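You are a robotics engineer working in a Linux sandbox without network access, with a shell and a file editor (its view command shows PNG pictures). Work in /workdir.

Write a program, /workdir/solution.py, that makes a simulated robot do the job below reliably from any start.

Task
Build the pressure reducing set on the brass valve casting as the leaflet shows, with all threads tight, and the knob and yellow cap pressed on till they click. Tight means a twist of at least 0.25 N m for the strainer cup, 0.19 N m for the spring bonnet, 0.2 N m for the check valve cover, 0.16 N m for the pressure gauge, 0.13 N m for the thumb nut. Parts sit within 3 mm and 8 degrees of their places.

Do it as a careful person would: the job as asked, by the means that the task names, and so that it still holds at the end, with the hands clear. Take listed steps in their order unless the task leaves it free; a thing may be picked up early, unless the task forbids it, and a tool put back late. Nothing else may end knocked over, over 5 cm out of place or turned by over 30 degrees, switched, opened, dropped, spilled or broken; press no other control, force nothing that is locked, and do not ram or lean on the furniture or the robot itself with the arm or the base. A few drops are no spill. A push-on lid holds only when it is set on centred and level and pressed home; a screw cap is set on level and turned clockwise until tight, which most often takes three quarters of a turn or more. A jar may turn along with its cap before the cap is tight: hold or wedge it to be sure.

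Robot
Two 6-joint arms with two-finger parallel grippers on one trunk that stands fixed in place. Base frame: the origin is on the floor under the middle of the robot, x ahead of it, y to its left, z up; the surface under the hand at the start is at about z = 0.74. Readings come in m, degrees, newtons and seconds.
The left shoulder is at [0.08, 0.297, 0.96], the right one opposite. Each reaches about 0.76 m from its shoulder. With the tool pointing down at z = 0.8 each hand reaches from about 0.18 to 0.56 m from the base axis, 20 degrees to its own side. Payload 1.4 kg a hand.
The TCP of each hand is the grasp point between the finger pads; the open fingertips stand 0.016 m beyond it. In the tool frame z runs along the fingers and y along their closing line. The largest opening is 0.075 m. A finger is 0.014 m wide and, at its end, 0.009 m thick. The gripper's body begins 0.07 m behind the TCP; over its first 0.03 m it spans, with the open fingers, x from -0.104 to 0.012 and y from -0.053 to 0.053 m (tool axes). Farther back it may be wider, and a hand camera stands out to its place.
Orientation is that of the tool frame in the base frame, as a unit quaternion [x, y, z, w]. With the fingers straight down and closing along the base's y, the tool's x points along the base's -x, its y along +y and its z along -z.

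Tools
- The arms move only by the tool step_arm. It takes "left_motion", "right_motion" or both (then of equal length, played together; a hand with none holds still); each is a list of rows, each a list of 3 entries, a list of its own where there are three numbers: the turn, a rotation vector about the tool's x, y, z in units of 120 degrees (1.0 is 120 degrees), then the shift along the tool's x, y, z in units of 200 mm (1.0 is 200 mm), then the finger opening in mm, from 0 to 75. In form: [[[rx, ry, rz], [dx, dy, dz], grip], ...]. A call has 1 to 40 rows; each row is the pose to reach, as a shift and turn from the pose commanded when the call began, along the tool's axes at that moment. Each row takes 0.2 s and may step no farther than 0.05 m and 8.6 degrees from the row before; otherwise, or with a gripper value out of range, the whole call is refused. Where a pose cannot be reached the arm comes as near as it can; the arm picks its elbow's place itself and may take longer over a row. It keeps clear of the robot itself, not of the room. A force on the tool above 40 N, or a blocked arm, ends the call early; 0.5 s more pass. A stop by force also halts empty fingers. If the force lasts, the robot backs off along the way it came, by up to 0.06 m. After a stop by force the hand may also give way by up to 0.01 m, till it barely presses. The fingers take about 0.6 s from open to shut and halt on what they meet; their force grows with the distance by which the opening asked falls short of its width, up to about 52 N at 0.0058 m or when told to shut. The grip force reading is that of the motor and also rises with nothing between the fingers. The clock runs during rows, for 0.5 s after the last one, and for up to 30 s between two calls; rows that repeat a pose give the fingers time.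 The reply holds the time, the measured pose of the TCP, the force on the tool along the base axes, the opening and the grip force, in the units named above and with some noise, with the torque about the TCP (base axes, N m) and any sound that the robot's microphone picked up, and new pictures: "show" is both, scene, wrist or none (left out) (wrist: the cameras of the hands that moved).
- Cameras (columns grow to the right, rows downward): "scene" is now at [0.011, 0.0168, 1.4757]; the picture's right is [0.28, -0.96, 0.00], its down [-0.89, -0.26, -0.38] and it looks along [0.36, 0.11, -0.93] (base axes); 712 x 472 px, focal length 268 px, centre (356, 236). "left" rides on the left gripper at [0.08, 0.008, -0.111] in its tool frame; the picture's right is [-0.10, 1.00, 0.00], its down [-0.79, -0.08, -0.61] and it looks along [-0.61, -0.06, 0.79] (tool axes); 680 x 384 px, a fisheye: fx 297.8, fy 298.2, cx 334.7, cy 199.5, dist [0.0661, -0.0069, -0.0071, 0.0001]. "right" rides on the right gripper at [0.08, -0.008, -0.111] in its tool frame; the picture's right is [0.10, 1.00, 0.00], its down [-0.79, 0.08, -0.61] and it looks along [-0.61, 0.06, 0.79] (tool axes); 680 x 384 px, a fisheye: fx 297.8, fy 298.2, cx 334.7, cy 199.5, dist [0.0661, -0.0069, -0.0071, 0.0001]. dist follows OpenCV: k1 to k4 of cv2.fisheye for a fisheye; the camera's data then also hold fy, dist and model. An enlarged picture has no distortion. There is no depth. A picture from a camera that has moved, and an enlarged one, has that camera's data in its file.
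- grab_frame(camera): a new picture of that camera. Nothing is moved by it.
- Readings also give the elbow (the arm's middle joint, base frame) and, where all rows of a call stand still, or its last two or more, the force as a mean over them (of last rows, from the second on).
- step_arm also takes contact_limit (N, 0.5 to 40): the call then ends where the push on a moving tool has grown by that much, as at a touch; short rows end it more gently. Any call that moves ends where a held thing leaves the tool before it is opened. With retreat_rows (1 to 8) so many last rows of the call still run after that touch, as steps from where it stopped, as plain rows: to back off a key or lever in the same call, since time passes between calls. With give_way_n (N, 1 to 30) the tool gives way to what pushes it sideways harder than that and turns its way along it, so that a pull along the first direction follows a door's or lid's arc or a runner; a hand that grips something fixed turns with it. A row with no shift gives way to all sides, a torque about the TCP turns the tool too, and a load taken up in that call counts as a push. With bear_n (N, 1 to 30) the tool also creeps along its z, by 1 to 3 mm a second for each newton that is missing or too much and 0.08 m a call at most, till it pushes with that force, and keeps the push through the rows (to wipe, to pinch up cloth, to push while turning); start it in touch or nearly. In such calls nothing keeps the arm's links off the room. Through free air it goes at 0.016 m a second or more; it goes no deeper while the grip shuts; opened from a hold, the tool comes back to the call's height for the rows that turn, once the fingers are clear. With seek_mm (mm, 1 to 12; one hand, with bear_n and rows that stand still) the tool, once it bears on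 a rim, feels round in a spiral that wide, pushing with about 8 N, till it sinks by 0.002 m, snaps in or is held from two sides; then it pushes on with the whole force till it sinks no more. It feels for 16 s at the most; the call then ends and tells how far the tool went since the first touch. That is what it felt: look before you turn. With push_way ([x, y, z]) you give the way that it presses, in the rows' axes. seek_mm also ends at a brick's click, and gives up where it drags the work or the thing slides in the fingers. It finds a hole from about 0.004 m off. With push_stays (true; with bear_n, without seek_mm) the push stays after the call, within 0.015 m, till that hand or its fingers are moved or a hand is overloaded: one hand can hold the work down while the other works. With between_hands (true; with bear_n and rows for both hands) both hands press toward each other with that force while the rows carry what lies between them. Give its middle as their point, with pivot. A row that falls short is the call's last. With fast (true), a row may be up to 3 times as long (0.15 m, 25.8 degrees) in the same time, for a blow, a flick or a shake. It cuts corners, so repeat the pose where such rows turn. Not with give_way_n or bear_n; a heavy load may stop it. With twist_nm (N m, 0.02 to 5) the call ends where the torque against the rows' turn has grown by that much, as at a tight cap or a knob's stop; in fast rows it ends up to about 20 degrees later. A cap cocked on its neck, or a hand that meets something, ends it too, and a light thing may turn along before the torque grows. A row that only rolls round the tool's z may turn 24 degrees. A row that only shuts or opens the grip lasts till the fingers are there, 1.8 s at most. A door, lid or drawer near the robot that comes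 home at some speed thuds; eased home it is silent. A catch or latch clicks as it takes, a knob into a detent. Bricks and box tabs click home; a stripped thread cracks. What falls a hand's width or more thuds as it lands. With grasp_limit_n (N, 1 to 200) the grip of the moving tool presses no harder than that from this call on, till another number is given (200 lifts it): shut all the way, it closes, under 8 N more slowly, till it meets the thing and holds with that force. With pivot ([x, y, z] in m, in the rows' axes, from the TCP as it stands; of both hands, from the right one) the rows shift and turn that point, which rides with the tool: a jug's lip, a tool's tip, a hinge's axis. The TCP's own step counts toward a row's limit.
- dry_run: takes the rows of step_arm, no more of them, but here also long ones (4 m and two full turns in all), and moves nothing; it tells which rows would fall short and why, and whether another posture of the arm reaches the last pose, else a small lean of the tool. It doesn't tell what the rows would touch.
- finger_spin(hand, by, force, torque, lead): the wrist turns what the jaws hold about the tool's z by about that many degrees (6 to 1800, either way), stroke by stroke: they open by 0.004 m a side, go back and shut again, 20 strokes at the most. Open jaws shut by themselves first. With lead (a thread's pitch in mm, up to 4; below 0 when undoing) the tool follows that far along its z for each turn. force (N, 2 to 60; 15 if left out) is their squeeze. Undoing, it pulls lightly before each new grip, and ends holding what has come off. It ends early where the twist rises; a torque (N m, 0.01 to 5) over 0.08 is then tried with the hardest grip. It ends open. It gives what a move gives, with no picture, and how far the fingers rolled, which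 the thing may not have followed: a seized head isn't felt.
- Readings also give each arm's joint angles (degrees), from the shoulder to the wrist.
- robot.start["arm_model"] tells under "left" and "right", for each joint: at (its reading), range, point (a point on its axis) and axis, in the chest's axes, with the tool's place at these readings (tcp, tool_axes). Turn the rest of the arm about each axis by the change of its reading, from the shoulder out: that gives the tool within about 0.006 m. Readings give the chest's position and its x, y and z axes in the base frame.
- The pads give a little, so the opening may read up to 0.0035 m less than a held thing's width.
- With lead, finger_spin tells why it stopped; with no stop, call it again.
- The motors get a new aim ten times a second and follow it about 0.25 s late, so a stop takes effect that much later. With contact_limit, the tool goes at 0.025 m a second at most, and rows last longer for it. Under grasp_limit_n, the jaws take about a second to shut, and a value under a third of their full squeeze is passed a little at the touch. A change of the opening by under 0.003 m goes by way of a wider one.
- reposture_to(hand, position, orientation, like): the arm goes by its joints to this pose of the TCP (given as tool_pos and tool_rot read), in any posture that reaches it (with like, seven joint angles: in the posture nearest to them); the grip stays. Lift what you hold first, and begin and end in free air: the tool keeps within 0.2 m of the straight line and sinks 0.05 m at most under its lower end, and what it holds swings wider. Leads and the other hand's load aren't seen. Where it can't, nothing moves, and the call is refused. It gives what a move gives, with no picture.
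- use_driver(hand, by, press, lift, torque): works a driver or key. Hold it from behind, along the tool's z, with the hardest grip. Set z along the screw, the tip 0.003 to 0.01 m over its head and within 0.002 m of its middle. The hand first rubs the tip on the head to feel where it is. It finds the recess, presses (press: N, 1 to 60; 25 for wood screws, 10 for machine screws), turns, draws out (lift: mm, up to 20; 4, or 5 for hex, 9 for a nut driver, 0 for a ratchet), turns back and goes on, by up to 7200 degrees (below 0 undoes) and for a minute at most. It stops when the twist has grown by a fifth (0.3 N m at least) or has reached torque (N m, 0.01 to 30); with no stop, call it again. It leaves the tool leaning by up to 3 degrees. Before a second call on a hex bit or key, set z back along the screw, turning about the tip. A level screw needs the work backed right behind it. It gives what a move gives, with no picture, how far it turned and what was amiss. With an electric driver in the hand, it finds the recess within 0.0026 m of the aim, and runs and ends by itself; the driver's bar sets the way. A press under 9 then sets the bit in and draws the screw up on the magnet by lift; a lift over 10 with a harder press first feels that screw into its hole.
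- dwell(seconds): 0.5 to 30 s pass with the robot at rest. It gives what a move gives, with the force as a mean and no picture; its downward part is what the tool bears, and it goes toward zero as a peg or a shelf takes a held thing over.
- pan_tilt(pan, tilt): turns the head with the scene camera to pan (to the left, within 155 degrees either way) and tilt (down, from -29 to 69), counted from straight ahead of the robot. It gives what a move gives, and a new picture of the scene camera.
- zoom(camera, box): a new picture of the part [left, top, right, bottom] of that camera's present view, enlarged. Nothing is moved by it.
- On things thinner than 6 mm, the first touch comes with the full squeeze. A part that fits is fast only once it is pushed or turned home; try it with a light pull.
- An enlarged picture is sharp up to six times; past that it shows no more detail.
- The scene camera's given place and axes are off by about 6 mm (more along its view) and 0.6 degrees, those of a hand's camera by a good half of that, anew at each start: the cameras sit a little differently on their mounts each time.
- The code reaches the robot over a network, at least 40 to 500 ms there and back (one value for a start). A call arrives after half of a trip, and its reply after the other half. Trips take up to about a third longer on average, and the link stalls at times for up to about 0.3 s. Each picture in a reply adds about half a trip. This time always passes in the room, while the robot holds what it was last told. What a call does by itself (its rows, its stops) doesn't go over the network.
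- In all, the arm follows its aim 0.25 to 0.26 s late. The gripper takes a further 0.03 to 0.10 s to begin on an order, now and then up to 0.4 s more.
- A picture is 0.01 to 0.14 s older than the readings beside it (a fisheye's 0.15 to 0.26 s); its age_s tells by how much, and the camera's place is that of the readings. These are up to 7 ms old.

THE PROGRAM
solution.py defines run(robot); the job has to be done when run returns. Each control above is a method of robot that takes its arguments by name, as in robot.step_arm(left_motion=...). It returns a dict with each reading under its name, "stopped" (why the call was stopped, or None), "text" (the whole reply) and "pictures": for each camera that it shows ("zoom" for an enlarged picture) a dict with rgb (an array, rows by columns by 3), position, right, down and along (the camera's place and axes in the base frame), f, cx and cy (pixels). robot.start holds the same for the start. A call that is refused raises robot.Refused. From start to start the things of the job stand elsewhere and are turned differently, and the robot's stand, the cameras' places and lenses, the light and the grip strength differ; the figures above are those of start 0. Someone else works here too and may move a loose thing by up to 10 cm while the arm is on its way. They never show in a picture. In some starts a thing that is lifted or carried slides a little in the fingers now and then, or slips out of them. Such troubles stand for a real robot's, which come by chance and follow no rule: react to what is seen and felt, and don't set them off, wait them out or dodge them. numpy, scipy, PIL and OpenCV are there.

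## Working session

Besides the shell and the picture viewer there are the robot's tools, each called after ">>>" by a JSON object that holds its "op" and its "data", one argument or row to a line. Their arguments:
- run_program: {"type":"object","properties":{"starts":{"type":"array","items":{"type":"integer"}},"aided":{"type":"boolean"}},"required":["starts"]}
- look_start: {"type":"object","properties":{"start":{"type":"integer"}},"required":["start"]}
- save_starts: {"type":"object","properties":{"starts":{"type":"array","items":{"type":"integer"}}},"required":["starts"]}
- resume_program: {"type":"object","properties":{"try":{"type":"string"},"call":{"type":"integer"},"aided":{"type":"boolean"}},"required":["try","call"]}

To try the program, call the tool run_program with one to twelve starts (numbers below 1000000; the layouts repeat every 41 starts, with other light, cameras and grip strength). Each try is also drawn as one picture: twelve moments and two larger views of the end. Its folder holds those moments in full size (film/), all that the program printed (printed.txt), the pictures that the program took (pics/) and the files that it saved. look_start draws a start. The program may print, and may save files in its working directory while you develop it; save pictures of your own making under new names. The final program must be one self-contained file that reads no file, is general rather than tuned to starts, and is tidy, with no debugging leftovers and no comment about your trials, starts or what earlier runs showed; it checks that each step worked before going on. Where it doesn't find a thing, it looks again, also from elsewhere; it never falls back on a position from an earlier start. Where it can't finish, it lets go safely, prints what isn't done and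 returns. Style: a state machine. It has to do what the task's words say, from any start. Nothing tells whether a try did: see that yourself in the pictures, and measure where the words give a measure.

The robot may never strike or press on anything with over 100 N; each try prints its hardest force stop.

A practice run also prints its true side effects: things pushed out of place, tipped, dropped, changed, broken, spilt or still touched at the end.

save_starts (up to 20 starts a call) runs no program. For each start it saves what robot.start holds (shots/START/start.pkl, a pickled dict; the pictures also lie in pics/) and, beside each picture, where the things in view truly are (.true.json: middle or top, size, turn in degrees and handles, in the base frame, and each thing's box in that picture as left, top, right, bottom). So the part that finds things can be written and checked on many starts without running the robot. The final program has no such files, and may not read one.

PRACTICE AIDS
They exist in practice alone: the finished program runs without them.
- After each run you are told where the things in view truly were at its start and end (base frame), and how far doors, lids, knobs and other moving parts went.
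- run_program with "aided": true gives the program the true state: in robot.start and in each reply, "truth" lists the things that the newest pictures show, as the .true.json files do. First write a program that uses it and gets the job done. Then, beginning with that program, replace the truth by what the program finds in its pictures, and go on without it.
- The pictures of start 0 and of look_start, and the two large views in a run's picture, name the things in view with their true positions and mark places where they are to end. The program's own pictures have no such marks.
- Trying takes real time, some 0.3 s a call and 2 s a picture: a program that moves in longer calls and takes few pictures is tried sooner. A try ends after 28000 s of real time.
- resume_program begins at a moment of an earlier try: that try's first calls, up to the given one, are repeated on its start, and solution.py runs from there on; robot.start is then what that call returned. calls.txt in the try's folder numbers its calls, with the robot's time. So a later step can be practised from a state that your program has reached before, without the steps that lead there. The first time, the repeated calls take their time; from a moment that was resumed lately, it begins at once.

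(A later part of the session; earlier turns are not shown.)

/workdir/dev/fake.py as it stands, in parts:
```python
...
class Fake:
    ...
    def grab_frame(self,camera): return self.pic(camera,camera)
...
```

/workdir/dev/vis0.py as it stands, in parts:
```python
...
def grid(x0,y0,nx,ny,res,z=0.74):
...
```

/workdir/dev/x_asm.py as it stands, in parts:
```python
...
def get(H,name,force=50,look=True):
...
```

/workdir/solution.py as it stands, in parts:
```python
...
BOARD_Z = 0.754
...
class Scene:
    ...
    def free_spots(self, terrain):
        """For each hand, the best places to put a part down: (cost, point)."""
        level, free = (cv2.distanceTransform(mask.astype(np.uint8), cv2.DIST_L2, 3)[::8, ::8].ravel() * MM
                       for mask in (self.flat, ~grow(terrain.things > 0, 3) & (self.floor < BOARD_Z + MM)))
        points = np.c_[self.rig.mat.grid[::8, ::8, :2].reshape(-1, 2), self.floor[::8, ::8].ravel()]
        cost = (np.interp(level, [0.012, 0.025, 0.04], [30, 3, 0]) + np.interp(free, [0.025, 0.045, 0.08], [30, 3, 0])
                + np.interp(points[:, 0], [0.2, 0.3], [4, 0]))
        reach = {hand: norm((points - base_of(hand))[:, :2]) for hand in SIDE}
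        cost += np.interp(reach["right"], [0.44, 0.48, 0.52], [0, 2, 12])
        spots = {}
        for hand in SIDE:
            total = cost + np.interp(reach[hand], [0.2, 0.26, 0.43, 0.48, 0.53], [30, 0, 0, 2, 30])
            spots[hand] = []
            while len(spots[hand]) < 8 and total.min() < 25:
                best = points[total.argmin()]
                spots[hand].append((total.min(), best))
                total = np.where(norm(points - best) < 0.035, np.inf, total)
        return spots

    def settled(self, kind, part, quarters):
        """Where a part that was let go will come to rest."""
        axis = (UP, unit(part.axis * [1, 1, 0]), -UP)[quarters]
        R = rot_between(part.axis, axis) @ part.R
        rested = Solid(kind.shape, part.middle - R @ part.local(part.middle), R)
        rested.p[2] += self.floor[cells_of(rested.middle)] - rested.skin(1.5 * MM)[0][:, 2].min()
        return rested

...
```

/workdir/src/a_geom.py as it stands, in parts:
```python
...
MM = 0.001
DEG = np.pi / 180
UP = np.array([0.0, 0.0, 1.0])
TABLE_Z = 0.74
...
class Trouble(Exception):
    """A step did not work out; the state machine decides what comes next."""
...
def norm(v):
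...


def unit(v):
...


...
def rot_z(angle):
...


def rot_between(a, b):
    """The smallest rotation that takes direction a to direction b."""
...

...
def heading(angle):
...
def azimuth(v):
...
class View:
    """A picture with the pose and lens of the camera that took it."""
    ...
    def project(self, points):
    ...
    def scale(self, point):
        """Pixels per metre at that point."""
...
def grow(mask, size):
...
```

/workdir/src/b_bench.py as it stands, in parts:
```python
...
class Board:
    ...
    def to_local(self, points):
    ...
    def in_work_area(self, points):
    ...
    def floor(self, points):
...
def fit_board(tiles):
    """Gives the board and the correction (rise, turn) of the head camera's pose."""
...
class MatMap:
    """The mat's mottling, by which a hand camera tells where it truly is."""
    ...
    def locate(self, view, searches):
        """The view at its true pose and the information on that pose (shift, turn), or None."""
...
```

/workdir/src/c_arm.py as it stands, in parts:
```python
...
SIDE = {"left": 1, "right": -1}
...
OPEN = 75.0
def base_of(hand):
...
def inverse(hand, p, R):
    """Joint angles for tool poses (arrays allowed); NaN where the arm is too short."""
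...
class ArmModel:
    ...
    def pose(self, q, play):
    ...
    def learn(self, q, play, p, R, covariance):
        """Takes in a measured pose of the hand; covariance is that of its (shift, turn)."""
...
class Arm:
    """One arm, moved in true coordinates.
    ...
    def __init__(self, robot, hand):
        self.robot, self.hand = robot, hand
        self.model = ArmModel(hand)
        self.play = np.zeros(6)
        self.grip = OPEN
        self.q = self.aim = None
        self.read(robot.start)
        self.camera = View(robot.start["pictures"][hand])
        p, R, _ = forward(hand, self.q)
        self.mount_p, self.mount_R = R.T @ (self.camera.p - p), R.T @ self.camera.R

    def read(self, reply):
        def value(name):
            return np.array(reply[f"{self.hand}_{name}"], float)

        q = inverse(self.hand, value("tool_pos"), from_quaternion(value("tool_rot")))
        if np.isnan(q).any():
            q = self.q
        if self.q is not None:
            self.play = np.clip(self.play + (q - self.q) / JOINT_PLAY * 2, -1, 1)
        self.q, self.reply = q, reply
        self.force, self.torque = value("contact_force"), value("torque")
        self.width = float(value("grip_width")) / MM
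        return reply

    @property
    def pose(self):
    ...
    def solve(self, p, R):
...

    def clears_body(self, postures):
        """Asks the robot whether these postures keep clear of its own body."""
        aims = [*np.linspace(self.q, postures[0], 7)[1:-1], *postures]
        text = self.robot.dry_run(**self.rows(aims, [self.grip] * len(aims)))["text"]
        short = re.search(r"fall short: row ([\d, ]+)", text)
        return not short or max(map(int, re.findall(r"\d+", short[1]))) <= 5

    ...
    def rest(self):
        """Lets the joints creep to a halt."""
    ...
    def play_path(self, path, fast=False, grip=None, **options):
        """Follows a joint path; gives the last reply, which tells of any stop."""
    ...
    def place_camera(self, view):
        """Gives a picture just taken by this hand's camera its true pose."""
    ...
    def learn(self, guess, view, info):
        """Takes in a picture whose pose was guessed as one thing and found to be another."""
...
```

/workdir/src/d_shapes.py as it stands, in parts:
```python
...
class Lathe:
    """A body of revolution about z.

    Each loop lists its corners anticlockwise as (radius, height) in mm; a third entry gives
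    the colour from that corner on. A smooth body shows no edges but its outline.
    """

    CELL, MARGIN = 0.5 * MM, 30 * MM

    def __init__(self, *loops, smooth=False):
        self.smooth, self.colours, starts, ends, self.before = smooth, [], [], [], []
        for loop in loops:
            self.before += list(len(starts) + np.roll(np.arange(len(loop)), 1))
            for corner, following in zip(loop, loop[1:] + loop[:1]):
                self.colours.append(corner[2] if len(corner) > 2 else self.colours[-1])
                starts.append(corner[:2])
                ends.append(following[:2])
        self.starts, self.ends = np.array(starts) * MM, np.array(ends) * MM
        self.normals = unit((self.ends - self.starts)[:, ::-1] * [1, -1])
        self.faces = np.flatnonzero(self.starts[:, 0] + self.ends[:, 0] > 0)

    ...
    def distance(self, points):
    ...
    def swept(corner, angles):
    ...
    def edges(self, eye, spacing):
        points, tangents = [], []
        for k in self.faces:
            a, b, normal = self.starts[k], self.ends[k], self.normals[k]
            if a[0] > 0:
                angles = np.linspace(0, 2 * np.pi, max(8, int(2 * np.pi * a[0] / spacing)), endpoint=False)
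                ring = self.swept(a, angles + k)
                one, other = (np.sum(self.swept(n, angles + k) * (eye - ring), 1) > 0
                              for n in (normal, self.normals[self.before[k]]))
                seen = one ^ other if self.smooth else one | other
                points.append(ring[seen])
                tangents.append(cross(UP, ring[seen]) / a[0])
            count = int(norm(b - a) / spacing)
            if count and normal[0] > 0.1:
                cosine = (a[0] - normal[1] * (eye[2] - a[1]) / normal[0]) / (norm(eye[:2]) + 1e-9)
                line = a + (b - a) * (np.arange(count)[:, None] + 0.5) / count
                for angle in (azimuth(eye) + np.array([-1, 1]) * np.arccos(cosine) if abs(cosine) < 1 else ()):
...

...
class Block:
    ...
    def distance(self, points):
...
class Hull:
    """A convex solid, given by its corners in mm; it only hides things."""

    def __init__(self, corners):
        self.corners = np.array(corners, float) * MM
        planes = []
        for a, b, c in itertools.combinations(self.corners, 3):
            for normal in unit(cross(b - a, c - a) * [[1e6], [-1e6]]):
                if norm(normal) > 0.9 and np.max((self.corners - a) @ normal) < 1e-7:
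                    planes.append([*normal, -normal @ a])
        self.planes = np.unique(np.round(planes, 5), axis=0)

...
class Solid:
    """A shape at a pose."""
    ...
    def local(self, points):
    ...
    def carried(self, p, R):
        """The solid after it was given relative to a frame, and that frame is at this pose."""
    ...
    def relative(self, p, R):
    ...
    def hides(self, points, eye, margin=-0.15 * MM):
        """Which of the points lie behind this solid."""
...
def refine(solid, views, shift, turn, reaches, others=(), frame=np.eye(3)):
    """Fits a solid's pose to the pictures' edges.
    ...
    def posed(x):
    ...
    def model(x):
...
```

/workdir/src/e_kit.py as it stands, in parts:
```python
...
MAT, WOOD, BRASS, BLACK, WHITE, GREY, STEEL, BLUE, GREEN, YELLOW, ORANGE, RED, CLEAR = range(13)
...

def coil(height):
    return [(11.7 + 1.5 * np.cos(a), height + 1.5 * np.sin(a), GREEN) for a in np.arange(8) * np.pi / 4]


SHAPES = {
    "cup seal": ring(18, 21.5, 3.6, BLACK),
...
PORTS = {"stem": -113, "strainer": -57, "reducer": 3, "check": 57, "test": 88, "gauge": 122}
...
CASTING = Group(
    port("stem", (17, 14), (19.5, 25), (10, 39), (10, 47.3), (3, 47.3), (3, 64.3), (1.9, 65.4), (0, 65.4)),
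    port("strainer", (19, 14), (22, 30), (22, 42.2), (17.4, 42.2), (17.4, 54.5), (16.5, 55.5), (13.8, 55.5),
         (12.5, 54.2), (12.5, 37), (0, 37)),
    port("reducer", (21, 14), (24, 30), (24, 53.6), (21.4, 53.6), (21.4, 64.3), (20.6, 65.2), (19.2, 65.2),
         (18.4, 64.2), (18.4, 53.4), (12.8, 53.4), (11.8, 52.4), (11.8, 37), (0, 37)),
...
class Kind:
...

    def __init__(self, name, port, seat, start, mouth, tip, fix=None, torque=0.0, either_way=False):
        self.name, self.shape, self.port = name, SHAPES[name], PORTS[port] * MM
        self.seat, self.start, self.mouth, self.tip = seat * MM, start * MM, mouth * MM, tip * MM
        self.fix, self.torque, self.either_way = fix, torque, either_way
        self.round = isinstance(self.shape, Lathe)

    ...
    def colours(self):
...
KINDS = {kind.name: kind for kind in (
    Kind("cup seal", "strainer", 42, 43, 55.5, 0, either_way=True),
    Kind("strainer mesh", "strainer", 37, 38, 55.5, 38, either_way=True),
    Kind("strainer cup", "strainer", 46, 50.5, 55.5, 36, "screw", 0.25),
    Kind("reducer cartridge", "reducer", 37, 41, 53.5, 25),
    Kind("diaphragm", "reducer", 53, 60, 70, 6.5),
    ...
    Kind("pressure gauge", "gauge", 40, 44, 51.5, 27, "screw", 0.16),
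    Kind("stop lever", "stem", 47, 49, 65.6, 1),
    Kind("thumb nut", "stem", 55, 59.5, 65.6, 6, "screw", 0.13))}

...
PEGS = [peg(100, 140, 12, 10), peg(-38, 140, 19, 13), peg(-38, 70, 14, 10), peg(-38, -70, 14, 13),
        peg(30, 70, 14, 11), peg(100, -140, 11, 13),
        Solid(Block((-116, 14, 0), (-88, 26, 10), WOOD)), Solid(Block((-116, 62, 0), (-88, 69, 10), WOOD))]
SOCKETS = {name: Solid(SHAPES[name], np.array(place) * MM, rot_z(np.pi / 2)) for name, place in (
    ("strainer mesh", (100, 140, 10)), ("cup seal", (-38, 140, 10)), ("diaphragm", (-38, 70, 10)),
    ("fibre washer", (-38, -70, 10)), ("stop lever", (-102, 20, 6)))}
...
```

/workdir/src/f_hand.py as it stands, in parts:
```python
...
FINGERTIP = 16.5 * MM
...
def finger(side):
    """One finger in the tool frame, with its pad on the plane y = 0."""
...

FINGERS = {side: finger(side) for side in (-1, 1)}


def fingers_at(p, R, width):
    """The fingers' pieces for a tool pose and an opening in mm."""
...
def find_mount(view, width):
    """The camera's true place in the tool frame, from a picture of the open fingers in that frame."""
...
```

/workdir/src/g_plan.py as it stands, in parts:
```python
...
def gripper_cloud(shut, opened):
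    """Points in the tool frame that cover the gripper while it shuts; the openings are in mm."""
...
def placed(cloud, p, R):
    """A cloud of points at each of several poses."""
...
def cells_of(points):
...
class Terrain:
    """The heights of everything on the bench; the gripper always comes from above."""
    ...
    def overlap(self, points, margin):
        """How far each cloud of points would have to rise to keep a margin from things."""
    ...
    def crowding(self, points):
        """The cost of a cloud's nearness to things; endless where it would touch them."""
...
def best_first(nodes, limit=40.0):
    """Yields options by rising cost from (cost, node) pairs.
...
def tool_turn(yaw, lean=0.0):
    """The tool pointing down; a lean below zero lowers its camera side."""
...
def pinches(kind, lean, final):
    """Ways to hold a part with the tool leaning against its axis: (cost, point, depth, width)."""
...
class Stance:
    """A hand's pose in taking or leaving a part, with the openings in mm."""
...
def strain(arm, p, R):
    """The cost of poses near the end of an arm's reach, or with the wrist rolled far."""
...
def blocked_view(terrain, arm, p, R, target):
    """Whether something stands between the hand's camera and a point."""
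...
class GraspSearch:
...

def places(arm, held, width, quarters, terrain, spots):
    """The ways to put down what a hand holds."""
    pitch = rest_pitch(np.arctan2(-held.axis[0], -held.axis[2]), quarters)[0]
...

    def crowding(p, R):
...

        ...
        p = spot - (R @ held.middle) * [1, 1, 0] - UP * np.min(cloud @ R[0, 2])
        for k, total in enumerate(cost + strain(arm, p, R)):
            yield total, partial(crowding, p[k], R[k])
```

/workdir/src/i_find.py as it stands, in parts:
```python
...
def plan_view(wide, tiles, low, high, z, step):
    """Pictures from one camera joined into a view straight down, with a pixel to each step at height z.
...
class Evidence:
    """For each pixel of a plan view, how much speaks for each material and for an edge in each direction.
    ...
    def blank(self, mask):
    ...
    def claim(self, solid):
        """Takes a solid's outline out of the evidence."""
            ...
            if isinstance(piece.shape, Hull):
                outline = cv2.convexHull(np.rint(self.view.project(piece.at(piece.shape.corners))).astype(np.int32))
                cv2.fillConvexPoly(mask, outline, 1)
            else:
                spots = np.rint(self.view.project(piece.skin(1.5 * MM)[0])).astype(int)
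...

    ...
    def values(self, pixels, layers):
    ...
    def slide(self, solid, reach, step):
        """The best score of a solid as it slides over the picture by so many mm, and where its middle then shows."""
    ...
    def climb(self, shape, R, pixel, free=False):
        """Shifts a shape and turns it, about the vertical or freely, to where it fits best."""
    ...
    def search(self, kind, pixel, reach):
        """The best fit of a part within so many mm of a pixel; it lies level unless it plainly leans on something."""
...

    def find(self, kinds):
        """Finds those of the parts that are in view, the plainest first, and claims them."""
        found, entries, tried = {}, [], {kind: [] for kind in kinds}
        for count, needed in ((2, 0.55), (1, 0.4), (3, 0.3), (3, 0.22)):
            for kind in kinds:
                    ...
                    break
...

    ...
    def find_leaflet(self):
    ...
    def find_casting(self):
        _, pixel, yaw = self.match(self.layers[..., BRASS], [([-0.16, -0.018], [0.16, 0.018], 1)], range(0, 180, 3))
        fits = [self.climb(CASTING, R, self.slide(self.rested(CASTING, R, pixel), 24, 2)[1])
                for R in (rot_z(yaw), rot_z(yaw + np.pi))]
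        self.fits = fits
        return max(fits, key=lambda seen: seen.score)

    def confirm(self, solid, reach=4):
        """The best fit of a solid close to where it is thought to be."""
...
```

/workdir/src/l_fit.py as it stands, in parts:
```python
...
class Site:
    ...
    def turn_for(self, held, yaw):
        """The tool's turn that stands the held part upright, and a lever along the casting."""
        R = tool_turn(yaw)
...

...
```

```bash
cd /workdir && mkdir -p old && cp -r src old/src_1150 && python3 - <<'E'
import re
def sub(f,a,b,n=1):
    s=open(f).read(); assert s.count(a)>=1,(f,a); open(f,'w').write(s.replace(a,b) if n==0 else s.replace(a,b,n))
# shapes: no smooth bodies
f='src/d_shapes.py'
sub(f,"the colour from that corner on. A smooth body shows no edges but its outline.","the colour from that corner on.")
sub(f,"""    def __init__(self, *loops, smooth=False):
        self.smooth, self.colours, starts, ends, self.before = smooth, [], [], [], []
        for loop in loops:
            self.before += list(len(starts) + np.roll(np.arange(len(loop)), 1))
            for corner, following in zip(loop, loop[1:] + loop[:1]):
                self.colours.append(corner[2] if len(corner) > 2 else self.colours[-1])
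                starts.append(corner[:2])
                ends.append(following[:2])
        self.starts, self.ends = np.array(starts) * MM, np.array(ends) * MM
""","""    def __init__(self, corners):
        self.colours = []
        for corner in corners:
            self.colours.append(corner[2] if len(corner) > 2 else self.colours[-1])
        self.starts = np.array([corner[:2] for corner in corners]) * MM
        self.ends = np.roll(self.starts, -1, 0)
""")
sub(f,"Each loop lists its corners anticlockwise","Its profile's corners are listed anticlockwise")
sub(f,"""                one, other = (np.sum(self.swept(n, angles + k) * (eye - ring), 1) > 0
                              for n in (normal, self.normals[self.before[k]]))
                seen = one ^ other if self.smooth else one | other
""","""                seen = np.any([np.sum(self.swept(n, angles + k) * (eye - ring), 1) > 0
                               for n in (normal, self.normals[k - 1])], 0)
""")
f='src/e_kit.py'
sub(f,'''def coil(height):
    return [(11.7 + 1.5 * np.cos(a), height + 1.5 * np.sin(a), GREEN) for a in np.arange(8) * np.pi / 4]


''','')
sub(f,"fix=None, torque=0.0, either_way=False):","fix=None, torque=0.0, pitch=1.5, either_way=False):")
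sub(f,"self.fix, self.torque, self.either_way = fix, torque, either_way","self.fix, self.torque, self.pitch, self.either_way = fix, torque, pitch * MM, either_way")
sub(f,'"stem", 47, 49, 65.6, 1)','"stem", 48, 49, 65.6, 1)')
sub(f,'"stem", 55, 59.5, 65.6, 6, "screw", 0.13)','"stem", 56, 62, 65.6, 6, "screw", 0.13, pitch=1.0)')
# arm
f='src/c_arm.py'
sub(f,'''    def clears_body(self, postures):
        """Asks the robot whether these postures keep clear of its own body."""
''','''    def blocked(self, postures):
        """Asks the robot which of these postures would meet its own body."""
''')
sub(f,'''        return not short or max(map(int, re.findall(r"\\d+", short[1]))) <= 5
''','''        return np.isin(np.arange(len(postures)) + 6, [int(row) for row in re.findall(r"\\d+", short[1] if short else "")])
''')
sub(f,"        self.grip = OPEN\n        self.q = self.aim = None","        self.grip, self.clicked = OPEN, False\n        self.q = self.aim = None")
sub(f,'''        self.width = float(value("grip_width")) / MM
''','''        self.width = float(value("grip_width")) / MM
        self.clicked |= "snap" in str(reply.get("heard"))
''')
f='src/f_hand.py'
sub(f,'''FINGERS = {side: finger(side) for side in (-1, 1)}
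''','''FINGERS = {side: finger(side) for side in (-1, 1)}
PALM = Hull(list(itertools.product((-107, 15), (-56, 56), (-102, -60))))
''')
f='src/i_find.py'
sub(f,"        self.fits = fits\n","")
sub(f,'''                outline = cv2.convexHull(np.rint(self.view.project(piece.at(piece.shape.corners))).astype(np.int32))
                cv2.fillConvexPoly(mask, outline, 1)
''','''                rays = unit(piece.at(piece.shape.corners) - self.view.p)
                rays[:, 2] = np.minimum(rays[:, 2], -0.1)
                outline = cv2.convexHull(np.rint(self.view.project(self.view.p + rays)).astype(np.int32))
                cv2.fillConvexPoly(mask, outline, 1)
''')
sub(f,"    def find(self, kinds):","    def find(self, kinds, least=0.22):")
sub(f,"for count, needed in ((2, 0.55), (1, 0.4), (3, 0.3), (3, 0.22)):","for count, needed in zip((2, 1, 3, 3), np.maximum((0.55, 0.4, 0.3, 0), least)):")
f='src/g_plan.py'
sub(f,'''def places(arm, held, width, quarters, terrain, spots):
    """The ways to put down what a hand holds."""''','''def places(arm, held, width, quarters, terrain, spots, afterwards=lambda p, R: 0):
    """The ways to put down what a hand holds; afterwards gives the cost of the part's resting poses."""''')
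sub(f,"enumerate(cost + strain(arm, p, R)):","enumerate(cost + strain(arm, p, R) + afterwards(p + R @ held.p, R @ held.R)):")
E
cat > src/h_rig.py <<'E'


# ---------------------------------------------------------------- cameras and arms together

HOME = {"left": np.array([0.30, 0.36, 0.97]), "right": np.array([0.30, -0.38, 0.97])}
HEAD_POSES = ((0, 62), (-6, 58), (6, 66))


class Rig:
    """The robot with its cameras, calibrated against the bench."""

    def __init__(self, robot):
        self.robot = robot
        self.arms = {hand: Arm(robot, hand) for hand in SIDE}
        self.head_poses = itertools.cycle(HEAD_POSES)
        self.head = self.rise = self.tilt = self.board = self.mat = None

    def swing(self, hand, p, R):
        """A quick move high above the bench."""
        arm = self.arms[hand]
        arm.play_path([arm.solve(p, R)], fast=True)

    def zoom(self, camera, wide, point, half):
        centre = np.clip(wide.project(point), half, wide.size - half)
        reply = self.robot.zoom(camera=camera, box=np.r_[centre - half, centre + half].tolist())
        return View(reply["pictures"]["zoom"])

    def head_views(self):
        """The head camera's picture and enlarged tiles of it, taken with both arms out of the way."""
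        for hand, side in SIDE.items():
            self.swing(hand, np.array([0.1, 0.6 * side, 1.0]), tool_turn(60 * DEG * side))
        if not self.board:
            self.head = dict(zip(("pan", "tilt"), next(self.head_poses)))
        wide = View(self.robot.pan_tilt(**self.head)["pictures"]["scene"])
        tiles = [self.zoom("scene", wide, np.array([x, y, 0.76]), wide.size / 12)
                 for x in (0.25, 0.43, 0.62) for y in (0.40, 0.14, -0.12, -0.38)]
        for hand in SIDE:
            self.swing(hand, HOME[hand], tool_turn(0))
        if not self.board:
            self.board, self.rise, self.tilt = fit_board(tiles)
        wide, *tiles = (view.posed(view.p + UP * self.rise, self.tilt @ view.R) for view in (wide, *tiles))
        self.mat = self.mat or MatMap(tiles)
        return wide, tiles

    def hand_view(self, hand, searches=(5, 3)):
        """A wide picture from a hand; tells too whether it refined what is known of that hand's pose."""
        arm = self.arms[hand]
        arm.rest()
        raw = View(self.robot.grab_frame(camera=hand)["pictures"][hand])
        guess = arm.place_camera(raw)
        located = self.mat.locate(guess, searches)
        if located:
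            arm.learn(guess, *located)
        return arm.place_camera(raw), bool(located)

    def hand_zoom(self, hand, point, half):
        """An enlarged picture round a point."""
        arm = self.arms[hand]
        arm.rest()
        p, R = arm.pose
        wide = arm.camera.posed(p + R @ arm.mount_p, R @ arm.mount_R)
        return arm.place_camera(self.zoom(hand, wide, point, np.clip(half * wide.scale(point), 57, 190)))

    def find_fingers(self, hand):
        arm = self.arms[hand]
        p, R = arm.pose
        view = self.hand_zoom(hand, p + R[:, 2] * 5 * MM, 0.062)
        mount = find_mount(view.posed(arm.mount_p, R.T @ view.R), arm.width)
        if mount is not None:
            arm.mount_p = mount
        return mount is not None

    def calibrate(self, hand):
        """Finds where the hand's camera sits, and where the hand truly is, from pictures of fingers and mat."""
        side, found, fingers = SIDE[hand], 0, False
        stops = ((0.38, 0.40, 0.96, 0, 0), (0.36, 0.36, 0.95, 70, 0), (0.38, 0.30, 0.95, -70, 0),
                 (0.44, 0.30, 0.96, 0, -25), (0.33, 0.08, 0.95, -40, 0), (0.33, 0.44, 0.96, 30, -10),
                 (0.40, 0.20, 0.95, 30, 0), (0.36, 0.42, 0.95, -35, 0))
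        for count, (x, y, z, yaw, pitch) in enumerate(stops):
            if count >= 5 and found >= 3 and fingers:
                break
            self.swing(hand, np.array([x, y * side, z]), tool_turn(yaw * side * DEG, pitch * DEG))
            fingers = fingers or self.find_fingers(hand)
            found += self.hand_view(hand, (36, 8, 3) if found < 3 else (14, 5, 3))[1]
        self.swing(hand, HOME[hand], tool_turn(0))
        if not (found and fingers):
            raise Trouble(f"the {hand} hand's camera could not be calibrated")
E
cat > src/j_scene.py <<'E'


# ---------------------------------------------------------------- where things are

PLAN_STEP = 0.7 * MM
NEAR_BODY = 0.33
YAW_STEP = 5 * DEG


class Scene:
    """What is known of the things on the bench; fitted parts are kept in the casting's frame."""

    def __init__(self, rig):
        self.rig, self.board, grid = rig, rig.board, rig.mat.grid
        frame = self.board.centre, rot_z(self.board.yaw)
        self.loose = {name: part.carried(*frame) for name, part in SOCKETS.items()}
        self.pegs = [peg.carried(*frame) for peg in PEGS]
        self.fitted, self.reserved, self.casting, self.leaflet = {}, [], None, None
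        sideways = self.board.to_local(grid)[..., 1]
        self.floor = np.where((sideways < WORK_AREA[1]) | (sideways > WORK_AREA[2]), TABLE_Z + 0.09,
                              self.board.floor(grid)).astype(np.float32)
        outside = self.board.outside(grid)
        on_mat = cv2.morphologyEx((rig.mat.weight > 0).astype(np.uint8), cv2.MORPH_CLOSE, np.ones((9, 9))) > 0
        self.flat = (outside < -3 * MM) | ((outside > 3 * MM) & on_mat & self.board.in_work_area(grid))

    def built(self):
        return [part.carried(self.casting.p, self.casting.R) for part in self.fitted.values()]

    def solids(self, without=None):
        pegs = self.pegs
        if without in self.loose and KINDS[without].round:
            pegs = [peg for peg in pegs if norm((peg.middle - self.loose[without].p)[:2]) > 4 * MM]
        return [self.casting, *self.built(), *pegs, *[p for name, p in self.loose.items() if name != without]]

    def terrain(self, without=None):
        return Terrain(self.floor, self.solids(without) + self.reserved)

    def missing(self):
        return [kind for name, kind in KINDS.items() if name not in self.loose and name not in self.fitted]

    # ---- looking with the head

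    def survey(self, wide, tiles):
        """Finds everything anew; a part that is still where it was is taken first."""
        middle = self.board.centre[1]
        evidence = Evidence(plan_view(wide, tiles, np.array([0.19, middle - 0.65, 0]),
                                      np.array([0.80, middle + 0.34, 0]), TABLE_Z, PLAN_STEP), self.board)
        if not self.leaflet:
            self.add_leaflet(evidence.find_leaflet())
        if self.leaflet:
            evidence.claim(self.leaflet)
        evidence.blank(self.board.to_local(evidence.ground)[..., 0] > 0.33)
        seen = self.casting and evidence.follow(self.casting, 24)
        if not seen or seen.quality < 0.3:
            seen = evidence.find_casting()
        if seen.quality < 0.15:
            raise Trouble("the casting was not found")
        self.casting = refine(seen.solid, tiles, [0.003, 0.003, 0], [0, 0, 0.02], (3, 2, 1, 0.6))[0]
        for solid in (self.casting, *self.built()):
            evidence.claim(solid)
        for name, part in list(self.loose.items()):
            seen = evidence.confirm(part)
            if seen.quality > 0.25 or seen.shown < 0.4:
                evidence.claim(part)
            else:
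                del self.loose[name]
        for peg in self.pegs:
            evidence.claim(peg)
        self.loose.update({name: seen.solid for name, seen in evidence.find(self.missing()).items()})

    def add_leaflet(self, leaflet):
        if leaflet:
            self.leaflet, local = leaflet, leaflet.local(self.rig.mat.grid)
            under = (local[..., 0] > -4 * MM) & (np.abs(local[..., 1]) < 0.218)
            self.floor[under] = TABLE_Z + np.clip(2.2 * local[under, 0] + 0.015, 0, 0.275)

    # ---- looking with a hand

    def evidence(self, arm, wide, view, point, span, known):
        """What a hand's pictures show round a point, less the gripper and the known things."""
        evidence = Evidence(plan_view(wide, [view], point - span, point + span, point[2], PLAN_STEP), self.board)
        gripper = [*fingers_at(*arm.pose, arm.width), Solid(PALM, *arm.pose)]
        for solid in gripper + [solid for solid in known if solid and norm(solid.middle - point) < solid.size + 2 * span]:
            evidence.claim(solid)
        return evidence

    def look_at(self, arm, kind):
        """Finds a loose part exactly, with the hand above where it is thought to be."""
        part, known = self.loose[kind.name], self.solids(kind.name)
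        wide = self.rig.hand_view(arm.hand)[0]
        view = self.rig.hand_zoom(arm.hand, part.middle, part.size + 12 * MM)
        before = [solid for solid in known if solid.hides(part.skin(3 * MM)[0], view.p).any()]
        evidence = self.evidence(arm, wide, view, part.middle, 0.14, [self.leaflet, *before])
        seen = evidence.confirm(part, 6)
        if seen.quality < 0.5 or kind.name not in SOCKETS:
            other = evidence.search(kind, evidence.view.project(seen.solid.middle), 8)
            seen = other if other.score > seen.score + 0.1 * abs(seen.score) else seen
        if seen.quality < 0.2:
            for solid in known:
                evidence.claim(solid)
            seen = evidence.find([kind], 0.35).get(kind.name)
        if not seen:
            del self.loose[kind.name]
            raise Trouble(f"the {kind.name} is not where it was seen")
        level = kind.round and abs(seen.solid.axis[2]) > 0.999
        self.loose[kind.name] = refine(seen.solid, [view], [0.003, 0.003, 0.0002], 0 if level else [0.02, 0.02, 0.05],
                                       (2, 1.5, 1, 0.6), fingers_at(*arm.pose, arm.width) + before)[0]
        return self.loose[kind.name]

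    def look_round(self, arm, point):
        """Looks for the missing parts near a point."""
        wide = self.rig.hand_view(arm.hand)[0]
        view = self.rig.hand_zoom(arm.hand, point, 0.1)
        evidence = self.evidence(arm, wide, view, point, 0.13, [self.leaflet, *self.solids()])
        self.loose.update({name: seen.solid for name, seen in evidence.find(self.missing(), 0.4).items()})

    def look_at_casting(self, arm, wide, point, others):
        """Finds the casting exactly, with the hand above a point of it; gives the picture."""
        view = self.rig.hand_zoom(arm.hand, point, 0.07)
        others = others + fingers_at(*arm.pose, arm.width)

        def fit(casting):
            built = [part.carried(casting.p, casting.R) for part in self.fitted.values()]
            return refine(casting, [view], [0.003, 0.003, 0.0002], [0, 0, 0.02], (3, 2, 1, 0.6, 0.4), others + built)

        fits = [fit(self.casting)]
        if fits[0][1] < 0.45:
            fits.append(fit(self.evidence(arm, wide, view, point, 0.2, others).follow(self.casting, 18).solid))
        casting, share = max(fits, key=lambda pair: pair[1])
        if share < 0.22:
            raise Trouble("the casting is not where it was seen")
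        self.casting = casting
        return view

    # ---- room on the bench

    def free_spots(self, terrain):
        """For each hand, the best places to put a part down: (cost, point)."""
        level, free = (cv2.distanceTransform(mask.astype(np.uint8), cv2.DIST_L2, 3)[::8, ::8].ravel() * MM
                       for mask in (self.flat, ~grow(terrain.things > 0, 3) & (self.floor < BOARD_Z + MM)))
        points = np.c_[self.rig.mat.grid[::8, ::8, :2].reshape(-1, 2), self.floor[::8, ::8].ravel()]
        cost = (np.interp(level, [0.012, 0.025, 0.04], [30, 3, 0]) + np.interp(free, [0.025, 0.045, 0.08], [30, 3, 0])
                + np.interp(points[:, 0], [0.2, 0.3], [4, 0]))
        reach = {hand: norm((points - base_of(hand))[:, :2]) for hand in SIDE}
        cost += np.interp(reach["right"], [0.44, 0.48, 0.52], [0, 2, 12])
        spots = {}
        for hand in SIDE:
            total = cost + np.interp(reach[hand], [0.2, 0.26, 0.43, 0.48, 0.53], [30, 0, 0, 2, 30])
            spots[hand] = []
            while len(spots[hand]) < 8 and total.min() < 25:
                best = points[total.argmin()]
                spots[hand].append((total.min(), best))
                total = np.where(norm(points - best) < 0.035, np.inf, total)
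        return spots

    def settled(self, kind, part, quarters):
        """Where a part that was let go will come to rest."""
        axis = (UP, unit(part.axis * [1, 1, 0]), -UP)[quarters]
        R = rot_between(part.axis, axis) @ part.R
        rested = Solid(kind.shape, part.middle - R @ part.local(part.middle), R)
        rested.p[2] += self.floor[cells_of(rested.middle)] - rested.skin(1.5 * MM)[0][:, 2].min()
        return rested

    def in_the_way(self, shift):
        """The loose parts that the casting would meet if it slid this far."""
        return [name for name, part in self.loose.items() if norm(part.middle - self.casting.middle) < 0.3 and
                self.casting.distance(part.skin(4 * MM)[0] - np.outer([0.5, 1.1], shift)[:, None]).min() < 0.012]

    def casting_shift(self, longest):
        """How the casting is to slide so that the right hand works well at all its ports; None if it need not."""
        ports = self.casting.at(np.outer(list(PORTS.values()), [MM, 0, 0]))
        skin, bench = self.casting.skin(6 * MM)[0] + UP * MM, Terrain(self.floor, [])

        def awkward(points):
            reach = norm((points - base_of("right"))[:, :2])
            return np.max(np.interp(reach, [0.2, 0.25, 0.46, 0.49, 0.6], [6, 0, 0, 2, 35])
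                          + np.interp(points[:, 0], [0.22, 0.31], [7, 0]))

        def options(shift):
            if bench.overlap(skin + shift, 6 * MM) < 0 and self.board.in_work_area(skin + shift).all():
                yield 1.5 * len(self.in_the_way(shift)), Stance(None, shift, np.eye(3), 0, 0)

        shifts = [heading(way * DEG) * length for way in range(0, 360, 15) for length in np.arange(longest, 0.015, -0.01)]
        best = next(best_first([(awkward(ports + shift) + norm(shift) / 0.04, partial(options, shift))
                                for shift in shifts], awkward(ports) - 2), None)
        return best and best.p


class Site:
    """A part's place on the casting, and the room that the right hand has there."""

    def __init__(self, scene, kind):
        self.scene, self.kind, self.arm = scene, kind, scene.rig.arms["right"]
        built = dict(zip(scene.fitted, scene.built()))
        stack = [name for name in built if KINDS[name].port == kind.port]
        self.top = max([kind.mouth] + [KINDS[name].seat + KINDS[name].height for name in stack])
        pieces = [piece for piece, local in zip(scene.casting.pieces(), CASTING.pieces)
                  if abs(local.middle[0] - kind.port) > 4 * MM or local.size > 0.1]
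        self.around = Terrain(scene.floor, [*pieces, *[built[name] for name in built if name not in stack],
                                            *[part for name, part in scene.loose.items() if name != kind.name]])

    def at(self, z):
        return self.scene.casting.at([self.kind.port, 0, z])

    def part(self, z):
        """The part in its place with its foot at this height; a lever points away from the other ports."""
        return Solid(self.kind.shape, self.at(z), self.scene.casting.R @ rot_z(np.pi))

    def turn_for(self, held, yaw):
        """The tool's turn that stands the held part upright, and a lever along the casting."""
        R = tool_turn(yaw)
        R = rot_between(R @ held.axis, UP) @ R
        if self.kind.round:
            return R
        return rot_z(azimuth(self.part(0).R[:, 0]) - azimuth(R @ held.R[:, 0])) @ R

    def holds(self):
        """The part in the tool's frame as it is held for fitting, either way round, and the fingers' width."""
        _, point, depth, width = pinches(self.kind, 0.0, True)[0]
        return [Solid(self.kind.shape).relative(point + UP * (FINGERTIP - depth), tool_turn(yaw))
                for yaw in (0, np.pi)], round(width / MM)

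    def best_hold(self):
        holds, width = self.holds()
        return holds[self.plan(holds[0], width)[0] > self.plan(holds[1], width)[0] + 3]

    def room(self, p, R, width):
        """The cost of the tool's poses, for want of reach or room."""
        room, cloud = strain(self.arm, p, R), gripper_cloud(round(width), round(width) + 8)
        for k in np.flatnonzero(np.isfinite(room)):
            room[k] += self.around.crowding(placed(cloud, p[k], R[k]))
        if self.at(0)[0] < NEAR_BODY + 0.03 and np.isfinite(room).any():
            q = inverse("right", p, R) - self.arm.model.x[:6]
            order = np.flatnonzero(np.isfinite(room))
            order = order[np.argsort(q[order, 5])]
            room[order[np.repeat(grow(self.arm.blocked(q[order[::2]])[None], 3)[0], 2)[:len(order)]]] = np.inf
        return room

    def plan(self, held, width):
        """Gives the cost and yaw of the best stance, and how far the tool can turn from there, on and back."""
        kind, arm = self.kind, self.arm
        yaws = np.arange(-np.pi, np.pi, YAW_STEP) if kind.round else np.zeros(1)
        R = np.array([self.turn_for(held, yaw) for yaw in yaws])
        p = self.at(kind.seat if kind.fix else kind.start) - R @ held.p
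        room = self.room(p, R, width)
        cost = room + np.minimum(strain(arm, p + UP * (self.top - kind.start + 0.01), R), 8)
        cost += 3 * blocked_view(self.around, arm, p + UP * 0.03, R, self.at(kind.mouth + 4 * MM))
        free = room < max(4.5, room.min() + 2)
        back, on = (np.array([np.argmin(np.r_[free[(k + way * np.arange(1, 46)) % len(yaws)], False])
                              for k in range(len(yaws))]) for way in (1, -1))
        if kind.fix == "screw":
            cost += np.where(back + on < 5, np.inf, 40 / (back + on + 1) + 3 * np.exp(-on / 12))
        best = cost.argmin()
        return cost[best], yaws[best], -on[best] * YAW_STEP, back[best] * YAW_STEP
E
python3 - <<'E'
f='/workdir/src/i_find.py'
s=open(f).read()
a='''        fits = [self.climb(CASTING, R, self.slide(self.rested(CASTING, R, pixel), 24, 2)[1])
                for R in (rot_z(yaw), rot_z(yaw + np.pi))]
        return max(fits, key=lambda seen: seen.score)
'''
b='''        fits = [self.follow(self.rested(CASTING, rot_z(turn), pixel), 24) for turn in (yaw, yaw + np.pi)]
        return max(fits, key=lambda seen: seen.score)

    def follow(self, solid, reach):
        """The best fit of a solid that may have slid by so many mm and turned a little."""
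        return self.climb(solid.shape, solid.R, self.slide(solid, reach, 2)[1])
'''
assert a in s; open(f,'w').write(s.replace(a,b))
E
```

```text
(no output)
```

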